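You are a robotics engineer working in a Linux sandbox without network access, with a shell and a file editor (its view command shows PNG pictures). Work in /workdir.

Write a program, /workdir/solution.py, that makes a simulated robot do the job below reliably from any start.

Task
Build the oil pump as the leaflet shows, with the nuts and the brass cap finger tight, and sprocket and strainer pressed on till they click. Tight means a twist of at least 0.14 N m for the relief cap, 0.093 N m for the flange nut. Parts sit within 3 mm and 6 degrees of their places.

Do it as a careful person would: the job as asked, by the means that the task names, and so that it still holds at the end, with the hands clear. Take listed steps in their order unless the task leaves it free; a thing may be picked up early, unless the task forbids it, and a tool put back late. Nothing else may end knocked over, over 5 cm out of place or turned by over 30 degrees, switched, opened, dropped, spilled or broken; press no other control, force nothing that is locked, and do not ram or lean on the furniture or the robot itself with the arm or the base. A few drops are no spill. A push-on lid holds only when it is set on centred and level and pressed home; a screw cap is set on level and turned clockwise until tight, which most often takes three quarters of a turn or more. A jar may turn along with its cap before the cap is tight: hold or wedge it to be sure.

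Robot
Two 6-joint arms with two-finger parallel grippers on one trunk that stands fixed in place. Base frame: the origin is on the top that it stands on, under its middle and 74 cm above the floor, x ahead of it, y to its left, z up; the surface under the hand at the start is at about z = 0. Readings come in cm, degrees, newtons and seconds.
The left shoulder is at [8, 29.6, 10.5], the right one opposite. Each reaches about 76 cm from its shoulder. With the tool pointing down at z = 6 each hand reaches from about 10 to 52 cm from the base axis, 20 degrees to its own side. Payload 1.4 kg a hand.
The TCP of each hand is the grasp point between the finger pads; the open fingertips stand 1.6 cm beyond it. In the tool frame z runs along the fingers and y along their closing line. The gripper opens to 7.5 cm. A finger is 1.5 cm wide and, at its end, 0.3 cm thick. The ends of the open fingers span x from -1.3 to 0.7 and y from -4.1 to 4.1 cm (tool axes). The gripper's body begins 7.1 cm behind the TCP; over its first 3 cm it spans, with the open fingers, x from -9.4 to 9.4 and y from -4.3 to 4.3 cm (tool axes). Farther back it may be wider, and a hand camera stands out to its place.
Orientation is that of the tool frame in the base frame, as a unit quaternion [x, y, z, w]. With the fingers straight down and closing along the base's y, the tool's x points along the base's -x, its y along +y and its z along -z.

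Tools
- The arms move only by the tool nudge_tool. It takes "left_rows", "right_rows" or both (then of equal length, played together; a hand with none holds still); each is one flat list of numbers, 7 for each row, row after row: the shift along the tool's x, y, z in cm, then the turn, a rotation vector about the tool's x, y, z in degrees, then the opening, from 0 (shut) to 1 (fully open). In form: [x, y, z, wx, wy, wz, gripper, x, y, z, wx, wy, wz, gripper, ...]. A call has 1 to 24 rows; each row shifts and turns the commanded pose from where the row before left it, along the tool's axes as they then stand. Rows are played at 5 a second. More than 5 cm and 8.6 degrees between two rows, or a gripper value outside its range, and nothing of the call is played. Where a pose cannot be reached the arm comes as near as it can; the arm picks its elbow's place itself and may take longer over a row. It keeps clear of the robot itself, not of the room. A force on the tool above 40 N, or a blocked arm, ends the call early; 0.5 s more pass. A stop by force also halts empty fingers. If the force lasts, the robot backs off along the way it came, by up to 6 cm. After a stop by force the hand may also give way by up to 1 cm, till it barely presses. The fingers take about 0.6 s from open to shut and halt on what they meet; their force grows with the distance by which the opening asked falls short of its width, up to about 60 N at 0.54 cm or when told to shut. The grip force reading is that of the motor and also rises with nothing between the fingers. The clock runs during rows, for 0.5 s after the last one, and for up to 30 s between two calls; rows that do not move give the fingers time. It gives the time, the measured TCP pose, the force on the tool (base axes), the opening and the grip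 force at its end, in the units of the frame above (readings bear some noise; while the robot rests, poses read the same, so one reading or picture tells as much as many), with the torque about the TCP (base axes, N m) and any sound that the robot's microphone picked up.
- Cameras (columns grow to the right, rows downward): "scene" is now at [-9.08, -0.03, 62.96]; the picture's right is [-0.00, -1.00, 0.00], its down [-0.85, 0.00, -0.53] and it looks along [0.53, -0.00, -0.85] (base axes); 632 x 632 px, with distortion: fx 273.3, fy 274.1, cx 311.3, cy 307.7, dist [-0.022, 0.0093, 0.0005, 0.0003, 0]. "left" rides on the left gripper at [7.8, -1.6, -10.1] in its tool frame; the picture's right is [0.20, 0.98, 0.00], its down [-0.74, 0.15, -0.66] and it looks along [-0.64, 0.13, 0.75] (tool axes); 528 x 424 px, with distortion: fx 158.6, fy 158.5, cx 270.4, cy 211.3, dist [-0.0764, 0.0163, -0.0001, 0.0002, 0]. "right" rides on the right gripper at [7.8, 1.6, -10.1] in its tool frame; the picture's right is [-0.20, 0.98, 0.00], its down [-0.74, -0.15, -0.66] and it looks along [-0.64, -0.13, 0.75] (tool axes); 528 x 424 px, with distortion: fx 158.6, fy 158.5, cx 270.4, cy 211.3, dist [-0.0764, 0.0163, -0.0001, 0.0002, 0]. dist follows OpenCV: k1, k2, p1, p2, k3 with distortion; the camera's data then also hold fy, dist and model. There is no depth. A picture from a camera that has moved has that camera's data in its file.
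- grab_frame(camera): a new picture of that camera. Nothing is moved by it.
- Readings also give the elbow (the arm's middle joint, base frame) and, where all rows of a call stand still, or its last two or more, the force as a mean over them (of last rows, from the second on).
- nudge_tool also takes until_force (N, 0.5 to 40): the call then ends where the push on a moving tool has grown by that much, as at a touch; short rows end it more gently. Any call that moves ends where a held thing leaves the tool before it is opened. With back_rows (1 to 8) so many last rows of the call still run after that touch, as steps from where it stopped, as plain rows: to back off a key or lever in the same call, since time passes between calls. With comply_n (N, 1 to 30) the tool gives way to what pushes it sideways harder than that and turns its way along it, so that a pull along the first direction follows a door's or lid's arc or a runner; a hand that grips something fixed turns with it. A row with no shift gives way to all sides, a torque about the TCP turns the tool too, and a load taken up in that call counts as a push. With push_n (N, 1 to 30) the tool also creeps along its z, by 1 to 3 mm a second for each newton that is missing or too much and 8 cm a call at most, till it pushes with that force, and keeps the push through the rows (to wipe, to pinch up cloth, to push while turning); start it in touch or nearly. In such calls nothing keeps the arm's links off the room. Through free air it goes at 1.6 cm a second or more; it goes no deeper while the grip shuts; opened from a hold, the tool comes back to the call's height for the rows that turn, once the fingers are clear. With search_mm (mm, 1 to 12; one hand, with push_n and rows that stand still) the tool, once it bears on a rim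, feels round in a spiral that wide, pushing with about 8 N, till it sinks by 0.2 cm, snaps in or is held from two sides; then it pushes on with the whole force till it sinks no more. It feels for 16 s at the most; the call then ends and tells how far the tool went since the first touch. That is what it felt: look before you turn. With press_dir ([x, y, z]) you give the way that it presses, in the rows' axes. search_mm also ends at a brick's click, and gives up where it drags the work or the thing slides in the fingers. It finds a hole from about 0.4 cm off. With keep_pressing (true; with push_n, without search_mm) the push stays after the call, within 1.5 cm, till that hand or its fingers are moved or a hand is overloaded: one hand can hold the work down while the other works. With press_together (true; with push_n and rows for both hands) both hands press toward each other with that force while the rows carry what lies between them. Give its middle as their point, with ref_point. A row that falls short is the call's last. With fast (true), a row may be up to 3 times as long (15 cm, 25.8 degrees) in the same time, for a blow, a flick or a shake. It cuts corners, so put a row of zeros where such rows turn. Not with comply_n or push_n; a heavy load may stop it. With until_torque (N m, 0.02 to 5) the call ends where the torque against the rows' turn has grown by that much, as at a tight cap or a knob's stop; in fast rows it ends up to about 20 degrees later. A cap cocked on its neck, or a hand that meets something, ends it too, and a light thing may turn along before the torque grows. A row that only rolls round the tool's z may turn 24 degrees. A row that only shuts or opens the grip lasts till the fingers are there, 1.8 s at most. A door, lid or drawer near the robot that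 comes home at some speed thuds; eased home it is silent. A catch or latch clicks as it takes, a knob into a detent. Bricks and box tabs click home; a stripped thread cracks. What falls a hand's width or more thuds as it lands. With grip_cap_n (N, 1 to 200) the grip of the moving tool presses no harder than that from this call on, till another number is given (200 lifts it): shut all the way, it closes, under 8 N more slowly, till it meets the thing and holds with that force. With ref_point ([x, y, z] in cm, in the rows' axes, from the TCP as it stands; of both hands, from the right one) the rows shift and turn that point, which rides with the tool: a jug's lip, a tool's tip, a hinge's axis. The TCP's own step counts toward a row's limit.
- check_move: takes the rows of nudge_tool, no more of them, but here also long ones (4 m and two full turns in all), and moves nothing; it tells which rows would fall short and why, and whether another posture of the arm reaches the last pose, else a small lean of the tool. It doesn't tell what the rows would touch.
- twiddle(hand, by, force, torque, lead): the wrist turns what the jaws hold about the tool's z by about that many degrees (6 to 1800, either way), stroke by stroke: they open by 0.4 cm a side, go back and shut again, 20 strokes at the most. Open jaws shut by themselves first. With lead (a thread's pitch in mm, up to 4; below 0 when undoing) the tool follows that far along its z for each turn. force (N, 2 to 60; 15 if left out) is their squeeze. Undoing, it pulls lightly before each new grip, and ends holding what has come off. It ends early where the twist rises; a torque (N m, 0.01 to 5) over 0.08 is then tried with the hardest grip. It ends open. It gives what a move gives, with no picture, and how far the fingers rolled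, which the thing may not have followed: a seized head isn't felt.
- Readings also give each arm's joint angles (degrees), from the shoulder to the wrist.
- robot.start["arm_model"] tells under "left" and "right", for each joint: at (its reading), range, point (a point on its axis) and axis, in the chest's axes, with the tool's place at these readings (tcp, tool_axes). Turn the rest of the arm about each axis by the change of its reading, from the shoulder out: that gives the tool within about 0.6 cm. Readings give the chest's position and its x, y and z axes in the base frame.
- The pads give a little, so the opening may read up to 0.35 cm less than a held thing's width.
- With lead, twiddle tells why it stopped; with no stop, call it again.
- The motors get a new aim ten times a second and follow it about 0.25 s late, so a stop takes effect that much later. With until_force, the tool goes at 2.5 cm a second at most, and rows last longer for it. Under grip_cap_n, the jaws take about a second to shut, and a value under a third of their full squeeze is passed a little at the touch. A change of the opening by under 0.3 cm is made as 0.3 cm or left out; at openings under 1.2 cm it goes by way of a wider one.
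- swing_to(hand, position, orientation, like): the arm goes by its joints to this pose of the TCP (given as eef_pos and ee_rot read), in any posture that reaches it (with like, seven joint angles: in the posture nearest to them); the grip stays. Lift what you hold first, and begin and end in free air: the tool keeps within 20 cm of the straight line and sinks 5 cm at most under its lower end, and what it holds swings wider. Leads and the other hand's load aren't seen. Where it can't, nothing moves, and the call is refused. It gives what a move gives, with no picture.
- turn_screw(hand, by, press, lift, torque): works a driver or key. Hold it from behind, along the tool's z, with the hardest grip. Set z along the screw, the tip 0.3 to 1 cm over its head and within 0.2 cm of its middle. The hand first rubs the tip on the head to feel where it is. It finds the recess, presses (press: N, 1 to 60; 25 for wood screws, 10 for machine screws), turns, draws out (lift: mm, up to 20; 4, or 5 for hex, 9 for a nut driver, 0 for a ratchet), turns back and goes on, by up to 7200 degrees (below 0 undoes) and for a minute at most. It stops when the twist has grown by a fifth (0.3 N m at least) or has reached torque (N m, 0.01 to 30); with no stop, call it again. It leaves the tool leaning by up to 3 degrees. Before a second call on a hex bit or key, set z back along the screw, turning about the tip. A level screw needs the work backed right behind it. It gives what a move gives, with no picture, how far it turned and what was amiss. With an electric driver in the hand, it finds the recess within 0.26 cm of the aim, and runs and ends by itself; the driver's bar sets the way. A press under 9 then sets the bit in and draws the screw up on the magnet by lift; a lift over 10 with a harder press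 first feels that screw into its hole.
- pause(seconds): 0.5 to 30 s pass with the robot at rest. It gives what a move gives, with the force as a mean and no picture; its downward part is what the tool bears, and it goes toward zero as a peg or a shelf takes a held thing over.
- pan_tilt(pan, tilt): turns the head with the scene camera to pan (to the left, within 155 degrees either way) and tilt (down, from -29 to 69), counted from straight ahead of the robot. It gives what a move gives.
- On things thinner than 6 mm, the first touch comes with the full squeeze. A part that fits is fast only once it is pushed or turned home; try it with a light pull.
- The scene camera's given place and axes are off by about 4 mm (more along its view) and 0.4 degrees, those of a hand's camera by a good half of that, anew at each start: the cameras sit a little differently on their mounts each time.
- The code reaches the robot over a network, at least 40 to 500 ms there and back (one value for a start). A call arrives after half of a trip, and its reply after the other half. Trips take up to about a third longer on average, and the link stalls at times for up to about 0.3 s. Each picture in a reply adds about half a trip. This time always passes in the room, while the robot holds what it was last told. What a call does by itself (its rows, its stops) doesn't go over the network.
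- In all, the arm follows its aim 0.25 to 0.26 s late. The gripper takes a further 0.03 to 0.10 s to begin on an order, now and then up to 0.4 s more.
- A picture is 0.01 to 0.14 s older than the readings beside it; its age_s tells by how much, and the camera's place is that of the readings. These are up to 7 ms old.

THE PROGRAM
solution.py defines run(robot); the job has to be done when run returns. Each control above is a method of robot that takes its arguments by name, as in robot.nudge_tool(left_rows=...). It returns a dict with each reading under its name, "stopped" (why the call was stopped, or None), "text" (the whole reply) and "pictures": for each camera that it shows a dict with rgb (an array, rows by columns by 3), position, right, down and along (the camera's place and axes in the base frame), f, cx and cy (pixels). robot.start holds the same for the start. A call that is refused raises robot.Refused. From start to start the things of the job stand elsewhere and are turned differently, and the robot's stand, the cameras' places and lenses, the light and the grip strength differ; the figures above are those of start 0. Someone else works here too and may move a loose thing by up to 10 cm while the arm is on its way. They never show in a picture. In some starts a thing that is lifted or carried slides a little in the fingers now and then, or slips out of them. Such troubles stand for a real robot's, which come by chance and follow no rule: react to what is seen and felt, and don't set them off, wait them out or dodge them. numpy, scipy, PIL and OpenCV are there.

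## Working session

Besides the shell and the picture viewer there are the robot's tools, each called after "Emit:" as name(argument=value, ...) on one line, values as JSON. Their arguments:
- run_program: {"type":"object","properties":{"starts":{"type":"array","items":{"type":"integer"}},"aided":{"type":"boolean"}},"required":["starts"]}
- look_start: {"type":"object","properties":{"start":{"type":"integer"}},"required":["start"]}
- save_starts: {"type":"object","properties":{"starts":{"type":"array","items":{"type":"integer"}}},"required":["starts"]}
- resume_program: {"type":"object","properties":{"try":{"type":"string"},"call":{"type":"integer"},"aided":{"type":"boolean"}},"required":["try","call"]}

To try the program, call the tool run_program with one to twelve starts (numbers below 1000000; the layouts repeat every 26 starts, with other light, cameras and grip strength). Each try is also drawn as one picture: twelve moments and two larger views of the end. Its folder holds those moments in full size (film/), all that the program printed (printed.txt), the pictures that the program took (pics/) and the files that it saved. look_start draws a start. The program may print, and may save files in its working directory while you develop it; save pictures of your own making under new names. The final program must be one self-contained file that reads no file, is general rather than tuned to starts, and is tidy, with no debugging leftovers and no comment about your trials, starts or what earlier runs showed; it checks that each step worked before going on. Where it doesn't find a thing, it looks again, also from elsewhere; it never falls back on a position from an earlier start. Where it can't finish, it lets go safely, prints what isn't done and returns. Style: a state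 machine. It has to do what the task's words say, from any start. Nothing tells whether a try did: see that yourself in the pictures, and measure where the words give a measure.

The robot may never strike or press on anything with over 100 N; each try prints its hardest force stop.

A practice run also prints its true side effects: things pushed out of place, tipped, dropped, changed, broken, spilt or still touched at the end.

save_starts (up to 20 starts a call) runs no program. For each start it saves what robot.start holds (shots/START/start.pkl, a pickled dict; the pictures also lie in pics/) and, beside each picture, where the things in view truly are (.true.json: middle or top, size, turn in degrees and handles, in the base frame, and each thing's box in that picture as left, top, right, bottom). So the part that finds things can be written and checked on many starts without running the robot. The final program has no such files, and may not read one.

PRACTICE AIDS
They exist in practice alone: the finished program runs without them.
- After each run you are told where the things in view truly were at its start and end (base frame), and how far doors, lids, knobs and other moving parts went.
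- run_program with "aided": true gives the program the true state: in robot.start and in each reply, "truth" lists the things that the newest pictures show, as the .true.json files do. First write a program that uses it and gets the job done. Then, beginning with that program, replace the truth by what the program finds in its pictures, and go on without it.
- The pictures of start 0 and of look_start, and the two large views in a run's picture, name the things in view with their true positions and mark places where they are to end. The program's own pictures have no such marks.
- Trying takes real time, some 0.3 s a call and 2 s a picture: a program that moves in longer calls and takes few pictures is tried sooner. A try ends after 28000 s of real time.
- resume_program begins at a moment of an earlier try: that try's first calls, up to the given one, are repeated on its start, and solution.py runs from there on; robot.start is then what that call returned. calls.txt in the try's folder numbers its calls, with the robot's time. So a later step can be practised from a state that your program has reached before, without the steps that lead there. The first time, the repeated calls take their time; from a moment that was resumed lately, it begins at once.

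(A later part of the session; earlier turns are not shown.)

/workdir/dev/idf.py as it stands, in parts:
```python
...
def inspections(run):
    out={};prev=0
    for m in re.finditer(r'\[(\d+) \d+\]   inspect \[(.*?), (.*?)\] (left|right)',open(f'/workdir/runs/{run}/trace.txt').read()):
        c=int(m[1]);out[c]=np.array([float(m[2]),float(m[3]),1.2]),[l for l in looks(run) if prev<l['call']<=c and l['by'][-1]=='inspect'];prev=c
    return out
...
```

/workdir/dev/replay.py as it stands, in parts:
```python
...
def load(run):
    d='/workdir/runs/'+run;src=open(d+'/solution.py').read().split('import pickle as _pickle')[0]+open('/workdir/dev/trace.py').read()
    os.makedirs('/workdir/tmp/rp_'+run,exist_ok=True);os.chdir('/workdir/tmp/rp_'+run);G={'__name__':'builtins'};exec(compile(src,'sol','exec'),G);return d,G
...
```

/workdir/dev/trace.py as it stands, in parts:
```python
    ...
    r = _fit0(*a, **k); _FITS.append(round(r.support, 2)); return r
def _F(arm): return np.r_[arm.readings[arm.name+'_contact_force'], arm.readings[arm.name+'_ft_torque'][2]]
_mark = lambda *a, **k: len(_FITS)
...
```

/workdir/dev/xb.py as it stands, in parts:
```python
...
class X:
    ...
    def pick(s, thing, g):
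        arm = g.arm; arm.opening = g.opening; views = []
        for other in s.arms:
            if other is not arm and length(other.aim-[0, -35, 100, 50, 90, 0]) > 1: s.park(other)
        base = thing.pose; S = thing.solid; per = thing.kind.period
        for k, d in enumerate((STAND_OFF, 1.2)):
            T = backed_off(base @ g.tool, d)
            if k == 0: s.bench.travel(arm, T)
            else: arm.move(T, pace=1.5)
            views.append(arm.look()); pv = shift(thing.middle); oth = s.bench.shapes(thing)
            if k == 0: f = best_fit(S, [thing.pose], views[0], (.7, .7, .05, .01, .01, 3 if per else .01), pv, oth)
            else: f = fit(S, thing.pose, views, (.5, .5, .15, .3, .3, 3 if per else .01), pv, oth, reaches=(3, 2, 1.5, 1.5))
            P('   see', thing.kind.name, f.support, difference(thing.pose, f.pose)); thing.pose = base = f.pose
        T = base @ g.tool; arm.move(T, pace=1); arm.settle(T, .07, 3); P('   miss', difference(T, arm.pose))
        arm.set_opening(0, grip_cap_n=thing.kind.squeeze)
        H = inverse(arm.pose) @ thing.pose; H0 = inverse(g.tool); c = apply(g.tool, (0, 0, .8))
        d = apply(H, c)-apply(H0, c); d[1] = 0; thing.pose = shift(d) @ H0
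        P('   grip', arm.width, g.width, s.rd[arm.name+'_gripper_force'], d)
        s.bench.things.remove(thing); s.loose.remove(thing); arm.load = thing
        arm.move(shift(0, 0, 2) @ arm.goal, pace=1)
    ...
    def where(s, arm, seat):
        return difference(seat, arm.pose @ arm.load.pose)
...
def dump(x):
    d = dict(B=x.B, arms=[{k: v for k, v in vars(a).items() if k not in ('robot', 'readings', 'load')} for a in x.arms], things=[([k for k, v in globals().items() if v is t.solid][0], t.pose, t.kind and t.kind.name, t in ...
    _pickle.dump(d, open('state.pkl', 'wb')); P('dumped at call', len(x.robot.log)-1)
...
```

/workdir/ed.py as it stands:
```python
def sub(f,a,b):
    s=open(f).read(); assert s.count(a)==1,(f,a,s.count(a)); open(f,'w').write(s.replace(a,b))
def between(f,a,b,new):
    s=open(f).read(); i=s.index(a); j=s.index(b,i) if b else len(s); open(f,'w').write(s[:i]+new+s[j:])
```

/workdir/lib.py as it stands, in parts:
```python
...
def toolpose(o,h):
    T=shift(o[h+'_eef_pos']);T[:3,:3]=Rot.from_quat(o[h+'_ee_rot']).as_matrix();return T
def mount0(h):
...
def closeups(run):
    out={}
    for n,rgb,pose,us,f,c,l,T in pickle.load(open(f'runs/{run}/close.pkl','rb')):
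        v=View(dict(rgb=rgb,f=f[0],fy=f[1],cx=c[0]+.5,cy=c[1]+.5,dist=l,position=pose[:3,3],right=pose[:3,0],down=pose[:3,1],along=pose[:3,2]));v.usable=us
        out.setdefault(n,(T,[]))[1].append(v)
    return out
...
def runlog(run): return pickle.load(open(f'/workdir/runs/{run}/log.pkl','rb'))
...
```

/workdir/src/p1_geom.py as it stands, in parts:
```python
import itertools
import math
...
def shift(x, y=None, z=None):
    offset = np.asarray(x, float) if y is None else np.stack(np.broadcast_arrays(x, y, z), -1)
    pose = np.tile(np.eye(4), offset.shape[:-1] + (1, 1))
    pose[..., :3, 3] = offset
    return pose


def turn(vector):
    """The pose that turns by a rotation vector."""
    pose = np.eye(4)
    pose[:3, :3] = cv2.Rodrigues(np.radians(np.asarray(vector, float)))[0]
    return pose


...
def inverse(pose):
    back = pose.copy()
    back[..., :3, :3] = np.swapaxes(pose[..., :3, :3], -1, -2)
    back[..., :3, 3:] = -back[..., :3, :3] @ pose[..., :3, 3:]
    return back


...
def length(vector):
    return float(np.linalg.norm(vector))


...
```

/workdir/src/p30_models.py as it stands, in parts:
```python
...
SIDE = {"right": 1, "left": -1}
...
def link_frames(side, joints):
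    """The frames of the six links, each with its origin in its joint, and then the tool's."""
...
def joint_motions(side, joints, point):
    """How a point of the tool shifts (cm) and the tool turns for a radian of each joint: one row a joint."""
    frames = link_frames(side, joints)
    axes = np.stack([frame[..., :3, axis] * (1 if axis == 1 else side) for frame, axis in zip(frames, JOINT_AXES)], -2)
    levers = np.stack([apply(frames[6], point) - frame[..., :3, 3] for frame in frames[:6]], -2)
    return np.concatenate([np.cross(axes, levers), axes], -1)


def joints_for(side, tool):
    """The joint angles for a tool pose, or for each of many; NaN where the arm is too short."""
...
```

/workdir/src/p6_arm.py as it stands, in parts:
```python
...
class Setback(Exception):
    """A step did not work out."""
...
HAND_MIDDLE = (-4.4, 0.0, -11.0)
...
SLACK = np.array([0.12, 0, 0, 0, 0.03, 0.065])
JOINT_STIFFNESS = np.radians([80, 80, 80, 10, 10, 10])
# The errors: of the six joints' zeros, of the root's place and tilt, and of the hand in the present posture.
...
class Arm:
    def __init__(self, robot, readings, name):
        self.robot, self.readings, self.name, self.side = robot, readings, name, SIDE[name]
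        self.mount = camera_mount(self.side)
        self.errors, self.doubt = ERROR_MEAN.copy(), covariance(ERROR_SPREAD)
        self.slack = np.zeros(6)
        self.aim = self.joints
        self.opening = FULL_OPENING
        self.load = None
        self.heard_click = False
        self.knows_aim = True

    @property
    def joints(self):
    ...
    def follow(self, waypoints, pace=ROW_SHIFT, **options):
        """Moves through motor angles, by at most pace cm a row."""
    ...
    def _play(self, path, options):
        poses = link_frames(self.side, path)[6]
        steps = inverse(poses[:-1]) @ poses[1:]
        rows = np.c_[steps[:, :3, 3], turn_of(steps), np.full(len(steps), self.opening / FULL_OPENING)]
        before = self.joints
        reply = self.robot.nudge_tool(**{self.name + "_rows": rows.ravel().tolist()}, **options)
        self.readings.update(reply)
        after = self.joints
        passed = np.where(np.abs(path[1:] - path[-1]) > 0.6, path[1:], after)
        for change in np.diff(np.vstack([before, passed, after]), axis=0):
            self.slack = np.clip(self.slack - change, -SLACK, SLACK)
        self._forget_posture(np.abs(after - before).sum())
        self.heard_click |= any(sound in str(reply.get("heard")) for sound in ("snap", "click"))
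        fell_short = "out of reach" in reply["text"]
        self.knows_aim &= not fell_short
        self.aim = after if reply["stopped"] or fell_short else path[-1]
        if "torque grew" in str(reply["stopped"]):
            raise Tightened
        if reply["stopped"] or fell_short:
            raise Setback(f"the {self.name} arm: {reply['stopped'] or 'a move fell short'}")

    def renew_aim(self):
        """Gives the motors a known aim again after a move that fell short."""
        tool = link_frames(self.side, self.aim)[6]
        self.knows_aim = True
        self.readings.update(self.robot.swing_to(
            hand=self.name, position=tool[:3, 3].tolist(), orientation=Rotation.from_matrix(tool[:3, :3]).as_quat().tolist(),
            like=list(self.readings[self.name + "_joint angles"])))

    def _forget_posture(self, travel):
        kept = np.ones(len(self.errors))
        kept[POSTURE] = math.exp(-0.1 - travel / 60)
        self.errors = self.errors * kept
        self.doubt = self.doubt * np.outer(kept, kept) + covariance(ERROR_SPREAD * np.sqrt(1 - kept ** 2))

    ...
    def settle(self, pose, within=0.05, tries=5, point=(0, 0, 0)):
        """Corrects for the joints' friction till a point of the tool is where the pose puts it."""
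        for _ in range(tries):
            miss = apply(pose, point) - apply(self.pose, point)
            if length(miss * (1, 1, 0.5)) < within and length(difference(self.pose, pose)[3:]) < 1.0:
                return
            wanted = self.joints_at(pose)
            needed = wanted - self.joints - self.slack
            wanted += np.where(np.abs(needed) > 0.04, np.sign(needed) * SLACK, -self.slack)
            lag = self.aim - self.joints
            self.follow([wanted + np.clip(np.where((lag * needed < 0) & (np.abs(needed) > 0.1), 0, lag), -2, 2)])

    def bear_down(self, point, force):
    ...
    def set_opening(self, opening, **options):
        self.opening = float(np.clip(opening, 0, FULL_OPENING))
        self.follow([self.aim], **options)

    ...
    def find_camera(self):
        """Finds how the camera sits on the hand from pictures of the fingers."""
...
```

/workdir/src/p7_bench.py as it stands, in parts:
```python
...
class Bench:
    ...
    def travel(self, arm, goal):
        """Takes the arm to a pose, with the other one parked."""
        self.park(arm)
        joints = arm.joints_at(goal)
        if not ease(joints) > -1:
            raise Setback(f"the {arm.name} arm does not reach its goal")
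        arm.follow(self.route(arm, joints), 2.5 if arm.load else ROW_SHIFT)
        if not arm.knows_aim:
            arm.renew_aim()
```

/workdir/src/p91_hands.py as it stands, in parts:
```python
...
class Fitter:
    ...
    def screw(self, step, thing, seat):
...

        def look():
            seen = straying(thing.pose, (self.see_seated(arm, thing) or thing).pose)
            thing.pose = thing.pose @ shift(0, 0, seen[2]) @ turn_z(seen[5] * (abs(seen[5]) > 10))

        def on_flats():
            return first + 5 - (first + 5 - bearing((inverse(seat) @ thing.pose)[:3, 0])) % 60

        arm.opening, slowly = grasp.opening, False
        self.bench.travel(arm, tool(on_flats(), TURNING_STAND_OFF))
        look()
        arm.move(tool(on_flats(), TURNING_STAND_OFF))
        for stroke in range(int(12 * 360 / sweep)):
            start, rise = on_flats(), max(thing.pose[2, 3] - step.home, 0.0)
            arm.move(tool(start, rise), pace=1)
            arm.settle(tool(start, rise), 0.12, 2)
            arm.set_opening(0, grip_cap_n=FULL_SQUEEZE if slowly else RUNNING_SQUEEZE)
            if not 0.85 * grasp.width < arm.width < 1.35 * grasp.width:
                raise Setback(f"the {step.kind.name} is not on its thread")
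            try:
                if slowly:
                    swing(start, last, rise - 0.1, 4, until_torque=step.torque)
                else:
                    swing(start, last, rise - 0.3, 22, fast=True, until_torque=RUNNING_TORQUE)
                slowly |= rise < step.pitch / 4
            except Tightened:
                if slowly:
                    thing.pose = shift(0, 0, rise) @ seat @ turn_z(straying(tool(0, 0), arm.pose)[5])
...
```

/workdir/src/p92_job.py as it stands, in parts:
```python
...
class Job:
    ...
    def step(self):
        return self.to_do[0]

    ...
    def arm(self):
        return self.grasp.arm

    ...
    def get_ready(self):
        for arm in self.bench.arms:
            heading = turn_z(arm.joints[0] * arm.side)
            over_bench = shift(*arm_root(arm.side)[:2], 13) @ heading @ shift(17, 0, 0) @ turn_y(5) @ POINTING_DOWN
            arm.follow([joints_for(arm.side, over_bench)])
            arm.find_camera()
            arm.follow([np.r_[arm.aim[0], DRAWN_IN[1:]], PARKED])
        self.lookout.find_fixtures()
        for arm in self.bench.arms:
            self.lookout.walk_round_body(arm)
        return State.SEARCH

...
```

View /workdir/tmp/v.png

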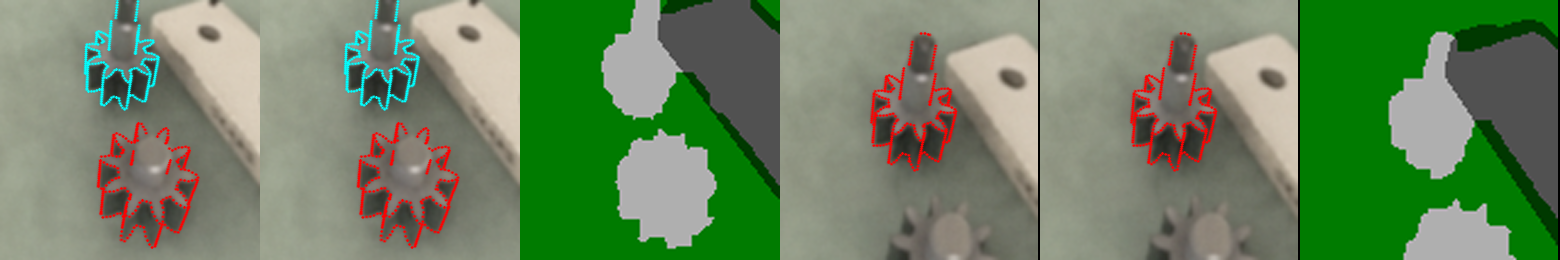

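```bash
cd /workdir && sed -i "s/l\['by'\]\[-1\]=='inspect'/l['by'][-1] in ('inspect','make_out')/" dev/idf.py && cat >> lib.py <<'E'
@lru_cache(None)
def aims(run,h):
    L=runlog(run);side=SIDE[h];J=lambda o:Arm(None,o,h).joints;T=link_frames(side,J(L[0][2]))[6];out={}
    for i,(n,k,o,p) in enumerate(L):
        if n=='nudge_tool' and h+'_rows' in k and 'text' in o:
            for r in np.reshape(k[h+'_rows'],(-1,7)): T=T@shift(r[:3])@turn(r[3:6])
            if o['stopped'] or 'out of reach' in o['text']: T=link_frames(side,J(o))[6]
            out[i]=joints_for(side,T),J(o),len(k[h+'_rows'])//7
    return out
E
python3 - <<'E'
from lib import *
A=aims('023_start77','right')
for i in list(range(445,454))+list(range(466,473))+list(range(486,495)):
    if i in A: a,q,n=A[i];print(i,n,a.round(2),(a-q).round(2),link_frames(1,a)[6][:3,3].round(2),link_frames(1,q)[6][:3,3].round(2))
E
```

```text
445 4 [ 47.97  35.75  58.84  79.46 112.82  79.06] [ 0.1  -0.3   0.89 -0.51  0.11  0.16] [37.31  1.05 11.59] [37.4   1.08 11.76]
446 18 [ 41.07  37.38  57.54  74.47  76.26 -45.45] [-0.26 -0.33  0.69 -0.23  0.26 -0.16] [38.87 -0.16 10.9 ] [38.78  0.15 10.98]
448 1 [ 41.25  37.23  57.85  74.2   76.43 -45.4 ] [-0.03 -0.35  0.85 -0.38  0.43  0.02] [38.8  -0.09 10.87] [38.81  0.12 11.  ]
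449 3 [ 41.23  36.58  63.99  68.71  76.41 -45.49] [-0.05 -0.85  1.23 -0.59  0.4  -0.18] [38.83 -0.09  8.65] [38.87  0.16  8.58]
450 1 [ 40.98  35.76  65.16  68.17  76.79 -45.67] [-0.13 -1.    1.14 -0.69  0.67 -0.34] [38.88 -0.46  8.72] [38.76 -0.15  8.51]
451 1 [ 40.9   35.62  63.91  68.1   77.05 -45.83] [-0.31 -0.71  1.11 -0.79  0.46 -0.25] [39.39 -0.22  9.41] [39.19  0.12  9.39]
452 1 [ 40.9   35.62  63.91  68.1   77.05 -45.83] [-0.16 -0.42  0.73 -0.04 -0.04  0.04] [39.39 -0.22  9.41] [39.52  0.04  9.45]
453 1 [ 41.05  36.04  63.18  68.13  77.09 -45.87] [-0.15 -0.21  0.62 -0.51 -0.03 -0.05] [39.52  0.04  9.45] [39.46  0.13  9.57]
467 1 [ 41.3   36.75  58.67  72.84  77.5  -39.99] [-0.12 -0.3   0.45 -0.15 -0.11 -0.4 ] [38.79 -0.08 10.89] [38.79  0.04 10.87]
468 3 [ 41.33  36.14  64.72  67.4   77.5  -39.97] [-0.17 -0.78  1.05 -0.51 -0.1  -0.25] [38.78 -0.06  8.67] [38.83  0.14  8.57]
469 1 [ 40.9   35.4   65.71  66.94  77.35 -40.24] [-0.28 -0.58  0.47 -0.29 -0.06 -0.08] [38.85 -0.39  8.77] [38.75 -0.21  8.55]
470 1 [ 40.78  36.19  64.63  67.48  77.36 -39.86] [-0.37 -0.15  0.42 -0.04 -0.09 -0.11] [39.03 -0.34  8.67] [38.96 -0.05  8.76]
471 1 [ 40.78  36.19  64.63  67.48  77.36 -39.86] [-0.5  -0.31  0.54  0.01  0.15  0.05] [39.03 -0.34  8.67] [38.9   0.12  8.7 ]
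472 5 [ 41.63  38.09  61.98  72.66 100.62  62.16] [ 0.05 -0.16  0.98 -0.49 -0.09  0.3 ] [38.76  0.13  8.37] [38.93  0.18  8.69]
486 1 [ 40.68  36.95  62.51  71.62  74.97 -56.91] [-0.28 -0.29  0.51 -0.33  0.51 -0.12] [39.21 -0.47  9.  ] [38.99 -0.16  9.02]
487 6 [ 41.52  38.07  62.14  72.58 100.64  62.27] [-0.04  0.27  0.88 -0.56  0.39  0.3 ] [38.81  0.05  8.32] [38.79  0.22  8.92]
488 2 [ 41.72  37.99  61.59  73.01 100.64  62.07] [-0.08 -0.37  0.95 -0.55  0.24  0.07] [38.73  0.18  8.62] [38.73  0.36  8.77]
489 6 [ 41.2   37.61  62.26  71.84  74.55 -56.71] [-0.12 -0.31  0.94 -0.4   0.22 -0.1 ] [38.82 -0.08  8.62] [38.85  0.16  8.82]
490 1 [ 40.96  37.61  62.35  71.75  74.48 -56.84] [-0.31 -0.53  1.37 -0.72  0.03 -0.15] [38.95 -0.2   8.58] [38.93  0.12  8.8 ]
491 1 [ 40.66  37.08  63.72  71.03  74.57 -57.  ] [-0.59 -0.76  1.11 -0.51  0.1  -0.06] [38.97 -0.54  8.36] [38.79 -0.05  8.3 ]
492 1 [ 40.37  36.86  62.35  71.75  74.64 -56.78] [-0.48 -0.56  0.55 -0.09  0.06 -0.15] [39.29 -0.57  9.14] [39.15 -0.17  8.98]
493 1 [ 40.37  36.86  62.35  71.75  74.64 -56.78] [-0.39 -0.4   0.99 -0.69  0.19 -0.3 ] [39.29 -0.57  9.14] [39.1  -0.25  9.29]
494 1 [ 40.76  37.25  61.36  72.44  74.45 -56.47] [-0.32  0.08  0.15 -0.05 -0.04 -0.27] [39.1  -0.25  9.29] [38.95 -0.05  9.42]
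```

```bash
cd /workdir && python3 - <<'E'
from lib import *
for d in sorted(glob.glob('runs/0[12][0289]*/log.pkl')+glob.glob('runs/023*/log.pkl')):
    run=d.split('/')[1]
    if run<'018' : continue
    for h in SIDE:
        A=aims(run,h);ks=sorted(A);side=SIDE[h]
        if len(ks)<300: continue
        X=[];
        for a,b in zip(ks,ks[1:]):
            aim,q,n=A[b];dq=q-A[a][1];F=runlog(run)[b][2][h+'_contact_force']
            if runlog(run)[b][2][h+'_gripper_force']<1 and n<=6 and np.isfinite(aim).all(): X.append((aim-q,dq,joint_motions(side,q,HAND_MIDDLE)[:,2]))
        if not X: continue
        lag,dq,lev=map(np.array,zip(*X));o=[]
        for j in range(4):
            m=np.abs(dq[:,j])>.3
            M=np.c_[np.sign(dq[m,j]),(lev[m,j]/np.abs(lev[:,j]).mean() if j else np.ones(m.sum()))] if j<3 else np.c_[np.sign(dq[m,j]),np.ones(m.sum())]
            c=np.linalg.lstsq(M,lag[m,j],rcond=None)[0];o.append(f'f{c[0]:.2f} b{c[1]:5.2f} r{1.48*np.median(np.abs(lag[m,j]-M@c)):.2f}')
        print(run.replace('start','').ljust(7),h[0],' | '.join(o))
E
```

```text
019_13  l f0.14 b-0.00 r0.29 | f0.15 b 0.02 r0.32 | f0.26 b 0.00 r0.32 | f0.15 b-0.02 r0.31
019_2   l f0.16 b-0.09 r0.16 | f0.23 b-0.06 r0.23 | f0.04 b 0.33 r0.49 | f0.10 b 0.20 r0.34
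019_6   r f0.08 b 0.12 r0.34 | f0.07 b-0.31 r0.36 | f0.18 b 0.79 r0.71 | f0.11 b 0.47 r0.37
020_53  l f0.14 b-0.11 r0.24 | f0.31 b-0.20 r0.64 | f0.22 b 0.62 r1.12 | f0.19 b 0.44 r0.67
020_59  r f0.11 b 0.13 r0.18 | f0.38 b-0.04 r0.34 | f0.27 b 0.35 r0.48 | f0.21 b 0.29 r0.28
020_62  r f0.11 b-0.01 r0.18 | f0.21 b-0.13 r0.36 | f0.13 b 0.31 r0.47 | f0.13 b 0.22 r0.38
020_63  l f0.14 b-0.15 r0.22 | f0.14 b-0.17 r0.35 | f0.18 b 0.17 r0.28 | f0.18 b 0.08 r0.29
020_70  l f0.14 b-0.03 r0.28 | f0.33 b 0.24 r0.64 | f0.23 b-0.02 r0.77 | f0.15 b 0.10 r0.53
020_71  l f0.08 b-0.11 r0.21 | f0.32 b 0.09 r0.42 | f0.17 b-0.07 r0.72 | f0.07 b 0.03 r0.47
020_74  l f0.13 b-0.04 r0.15 | f0.32 b-0.01 r0.34 | f0.21 b 0.22 r0.56 | f0.15 b 0.27 r0.38
020_76  r f0.15 b 0.07 r0.14 | f0.26 b-0.16 r0.36 | f0.26 b 0.66 r0.53 | f0.12 b 0.66 r0.40
022_2   l f0.10 b-0.04 r0.15 | f0.32 b-0.14 r0.42 | f0.11 b 0.59 r0.84 | f0.20 b 0.30 r0.49
022_59  r f0.12 b 0.01 r0.21 | f0.24 b-0.04 r0.22 | f0.08 b 0.20 r0.41 | f0.08 b 0.22 r0.30
022_70  l f0.09 b-0.09 r0.20 | f0.29 b-0.04 r0.31 | f0.21 b 0.22 r0.43 | f0.16 b 0.25 r0.45
022_77  l f0.14 b 0.01 r0.14 | f0.38 b-0.55 r0.53 | f0.40 b 0.89 r0.85 | f0.27 b 0.47 r0.54
023_77  r f0.14 b-0.03 r0.14 | f0.21 b 0.33 r0.42 | f0.21 b-0.73 r0.57 | f0.12 b-0.29 r0.33
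023_77  l f0.14 b-0.08 r0.16 | f0.32 b 0.11 r0.40 | f0.17 b-0.42 r0.53 | f0.15 b-0.32 r0.44
```

```bash
cd /workdir && cat > dev/lag.py <<'E'
import sys; sys.path.insert(0,'/workdir')
from lib import *
D=[]
FS=(0.1,0.15,0.2,0.3,0.4)
for d in sorted(glob.glob('runs/0[12][0239]*/log.pkl')):
    run=d.split('/')[1]
    if run<'019': continue
    L=runlog(run)
    for h,side in SIDE.items():
        J=lambda o:Arm(None,o,h).joints;q=J(L[0][2]);aim=q;T=link_frames(side,q)[6];s=np.zeros((len(FS),6));pn=0
        for i,(n,k,o,p) in enumerate(L):
            if n=='nudge_tool' and h+'_rows' in k and 'text' in o:
                R=np.reshape(k[h+'_rows'],(-1,7));a0,q0,s0=aim,q,s
                Ts=list(itertools.accumulate([T]+[shift(r[:3])@turn(r[3:6]) for r in R],np.matmul));T=Ts[-1];As=joints_for(side,np.array(Ts))
                for da in np.nan_to_num(np.diff(As,axis=0)): s=np.clip(s+da,-np.array(FS)[:,None],np.array(FS)[:,None])
                aim=As[-1];q=J(o)
                if o['stopped'] or 'out of reach' in o['text']: T=link_frames(side,q)[6];aim=q;s=s*0
                elif len(R)==1 and .01<length(R[0,:3])<1 and abs(o[h+'_contact_force'][2])<3 and abs(Fz)<3 and abs(o[h+'_grip_width']-w)<.05 and np.isfinite(aim+a0).all(): D.append((a0,q0,s0,aim,q,s,side,pn))
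                Fz=o[h+'_contact_force'][2];w=o[h+'_grip_width'];pn=len(R)
pickle.dump(D,open('tmp/lag.pkl','wb'));print(len(D))
E
python3 dev/lag.py; python3 - <<'E'
from lib import *
D=pickle.load(open('tmp/lag.pkl','rb'));a0,q0,s0,a,q,s,side,pn=map(np.array,zip(*D))
Jm=np.array([joint_motions(sd,x,(0,0,2))[:,:3] for sd,x in zip(side,q)])
def err(lag): 
    e=np.linalg.norm(np.einsum('nj,njk->nk',np.radians(a-lag-q),Jm)*(1,1,.5),axis=1);return np.percentile(e,[50,75,90,97]).round(3)
l0=a0-q0
print('keep',err(l0));print('zero on reversal',err(np.where(l0*(a-q0)<0,0,l0)))
for k,f in enumerate((.1,.15,.2,.3,.4)): print(f,err(l0+s[:,k]-s0[:,k]),np.median(np.abs(a-q-l0-s[:,k]+s0[:,k]),0).round(3))
print(np.median(np.abs(a-q-l0),0).round(3))
for j in range(6):
    M=np.c_[(s-s0)[:,:,j],(a-a0)[:,j],l0[:,j]];y=(a-q-l0)[:,j];c=np.linalg.lstsq(M,y,rcond=None)[0];print(j,c.round(2),np.median(np.abs(y-M@c)).round(3))
E
```

```text
4361
keep [0.113 0.164 0.224 0.304]
zero on reversal [0.111 0.163 0.229 0.344]
0.1 [0.1   0.142 0.197 0.267] [0.076 0.102 0.171 0.152 0.088 0.092]
0.15 [0.102 0.149 0.2   0.267] [0.08  0.099 0.164 0.153 0.087 0.093]
0.2 [0.106 0.153 0.207 0.278] [0.084 0.094 0.163 0.159 0.088 0.095]
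0.3 [0.112 0.168 0.234 0.31 ] [0.09  0.092 0.168 0.171 0.092 0.102]
0.4 [0.118 0.181 0.255 0.347] [0.092 0.094 0.18  0.176 0.093 0.105]
[0.082 0.123 0.2   0.178 0.096 0.112]
0 [ 0.14 -0.45  0.4   0.12 -0.    0.16 -0.19] 0.07
1 [ 0.25 -0.17  0.07  0.24  0.36  0.1  -0.1 ] 0.092
2 [ 1.48 -0.82 -0.03  0.78 -0.28  0.03 -0.11] 0.162
3 [ 0.75 -0.63  0.58 -0.21  0.16  0.06 -0.1 ] 0.151
4 [-0.17  0.39 -0.17  0.17  0.1   0.16 -0.1 ] 0.082
5 [ 0.43 -0.32  0.49 -0.19  0.25  0.04 -0.08] 0.091
```

```bash
cd /workdir && python3 - <<'E'
from lib import *
for d in sorted(glob.glob('runs/0[12]*/log.pkl')):
    run=d.split('/')[1];L=runlog(run)
    sw=[(i,k['hand'][0],round(o.get('t',0)-L[i-1][2].get('t',0),1),np.subtract(o.get(k['hand']+'_eef_pos',0),k['position']).round(2).tolist()) for i,(n,k,o,p) in enumerate(L) if n=='swing_to']
    if sw: print(run,sw[:4])
# lag as rigid offset?
from scipy.optimize import least_squares
for run,h in (('019_start13','left'),('022_start77','left'),('020_start53','left'),('022_start2','left'),('019_start6','right'),('023_start77','right')):
    A=aims(run,h);side=SIDE[h];L=runlog(run)
    stops=[i for i in A if L[i][2]['stopped']]+[9999]
    ks=[i for i in sorted(A) if i<stops[0] and L[i][2][h+'_gripper_force']<1 and abs(L[i][2][h+'_contact_force'][2])<4]
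    a=np.array([A[i][0] for i in ks]);q=np.array([A[i][1] for i in ks]);T=link_frames(side,a)[6];T0=shift(L[0][2][h+'_eef_pos'])
    f=lambda x: np.nan_to_num(joints_for(side,T0@shift(x[:3])@turn(x[3:])@inverse(T0)@T)-q)
    r=least_squares(lambda x:f(x).ravel(),np.zeros(6),loss='soft_l1',f_scale=.3)
    print(run,h,len(ks),r.x.round(2),np.nanstd(a-q,0).round(2),f(r.x).std(0).round(2),f(r.x).mean(0).round(2))
E
```

```text
019_start13 [(225, 'l', 0.8, [0.1, 0.01, -0.01])]
020_start63 [(876, 'l', 0.9, [-0.03, 1.26, 2.73]), (937, 'l', 0.9, [-0.39, 1.31, 3.05]), (1020, 'l', 0.9, [-0.52, 0.57, 2.98])]
019_start13 left 125 [-0.03  0.02  0.22 -0.19 -0.21 -0.06] [0.31 0.36 0.39 0.3  0.35 0.4 ] [0.33 0.33 0.4  0.31 0.36 0.39] [-0.02 -0.   -0.02  0.03  0.02  0.07]
022_start77 left 113 [-0.15  0.11 -0.06 -0.3   0.16 -0.11] [0.73 0.63 0.97 0.56 0.82 0.25] [0.6  0.49 0.73 0.57 0.75 0.3 ] [-0.02  0.05  0.05  0.07  0.09 -0.13]
020_start53 left 194 [-0.28  0.06 -0.15  0.2   0.05 -0.02] [0.23 0.56 0.95 0.55 0.26 0.23] [0.23 0.46 0.7  0.46 0.26 0.22] [ 0.01 -0.05  0.21  0.07 -0.01 -0.05]
022_start2 left 102 [-0.11  0.03 -0.21 -0.09  0.33 -0.04] [0.15 0.31 0.57 0.45 0.19 0.21] [0.18 0.29 0.55 0.44 0.21 0.2 ] [-0.01  0.02  0.1   0.04  0.01  0.03]
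019_start6 right 139 [-0.2  -0.08 -0.2  -0.25  0.28  0.17] [0.24 0.39 0.69 0.41 0.24 0.21] [0.23 0.38 0.5  0.31 0.24 0.23] [ 0.01  0.01  0.08  0.07 -0.02  0.05]
023_start77 right 148 [0.09 0.18 0.04 0.11 0.08 0.15] [0.31 0.42 0.54 0.37 0.26 0.32] [0.25 0.38 0.51 0.35 0.26 0.26] [ 0.01  0.01 -0.04 -0.   -0.01 -0.04]
```

```bash
cd /workdir && python3 - <<'E'
from ed import *
f='src/p6_arm.py'
sub(f,"JOINT_STIFFNESS =","DRAG = np.array([0.1, 0.25, 0.15, 0.12, 0.12, 0.1])\nJOINT_STIFFNESS =")
sub(f,"        self.slack = np.zeros(6)\n","        self.slack, self.drag = np.zeros(6), np.zeros(6)\n")
sub(f,"        self.knows_aim = True\n\n    @property","        self.knows_aim = False\n\n    @property")
sub(f,"        self._forget_posture(np.abs","""        for change in np.diff(path, axis=0):
            self.drag = np.clip(self.drag + change, -DRAG, DRAG)
        self._forget_posture(np.abs""")
sub(f,"self.knows_aim &= not fell_short",'self.knows_aim &= not (reply["stopped"] or fell_short)')
between(f,"    def renew_aim(self):","    def _forget_posture",'''    def renew_aim(self):
        """Gives the motors a known aim; rows only change it, and a move that is cut short leaves it in doubt."""
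        tool = link_frames(self.side, self.aim)[6]
        with contextlib.suppress(self.robot.Refused):
            self.readings.update(self.robot.swing_to(
                hand=self.name, position=tool[:3, 3].tolist(), like=list(self.readings[self.name + "_joint angles"]),
                orientation=Rotation.from_matrix(tool[:3, :3]).as_quat().tolist()))
            self.knows_aim = True

''')
sub(f,"""            wanted += np.where(np.abs(needed) > 0.04, np.sign(needed) * SLACK, -self.slack)
            lag = self.aim - self.joints
            self.follow([wanted + np.clip(np.where((lag * needed < 0) & (np.abs(needed) > 0.1), 0, lag), -2, 2)])
""","""            wanted += np.where(np.abs(needed) > 0.04, np.sign(needed) * (SLACK + DRAG), self.drag - self.slack)
            self.follow([wanted + 0.85 * np.clip(self.aim - self.joints - self.drag, -2, 2)])
""")
sub('src/p1_geom.py',"import itertools","import contextlib\nimport itertools")
f='src/p92_job.py'
sub(f,"            arm.find_camera()\n","            arm.renew_aim()\n            arm.find_camera()\n")
f='src/p91_hands.py'
sub(f,"arm.opening, slowly = grasp.opening, False","arm.opening, slowly, misses = grasp.opening, False, 0")
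sub(f,"""                raise Setback(f"the {step.kind.name} is not on its thread")
""","""                misses += 1
                if misses > 2:
                    raise Setback(f"the {step.kind.name} is not on its thread")
                arm.set_opening(grasp.opening)
                look()
                continue
""")
E
grep -n "renew_aim" -A12 src/p6_arm.py | head -30; ./mk.sh dev/trace.py
```

```text
132:    def renew_aim(self):
133-        """Gives the motors a known aim; rows only change it, and a move that is cut short leaves it in doubt."""
134-        tool = link_frames(self.side, self.aim)[6]
135-        with contextlib.suppress(self.robot.Refused):
136-            self.readings.update(self.robot.swing_to(
137-                hand=self.name, position=tool[:3, 3].tolist(), like=list(self.readings[self.name + "_joint angles"]),
138-                orientation=Rotation.from_matrix(tool[:3, :3]).as_quat().tolist()))
139-            self.knows_aim = True
140-
141-    def _forget_posture(self, travel):
142-        kept = np.ones(len(self.errors))
143-        kept[POSTURE] = math.exp(-0.1 - travel / 60)
144-        self.errors = self.errors * kept
2435 lines
```

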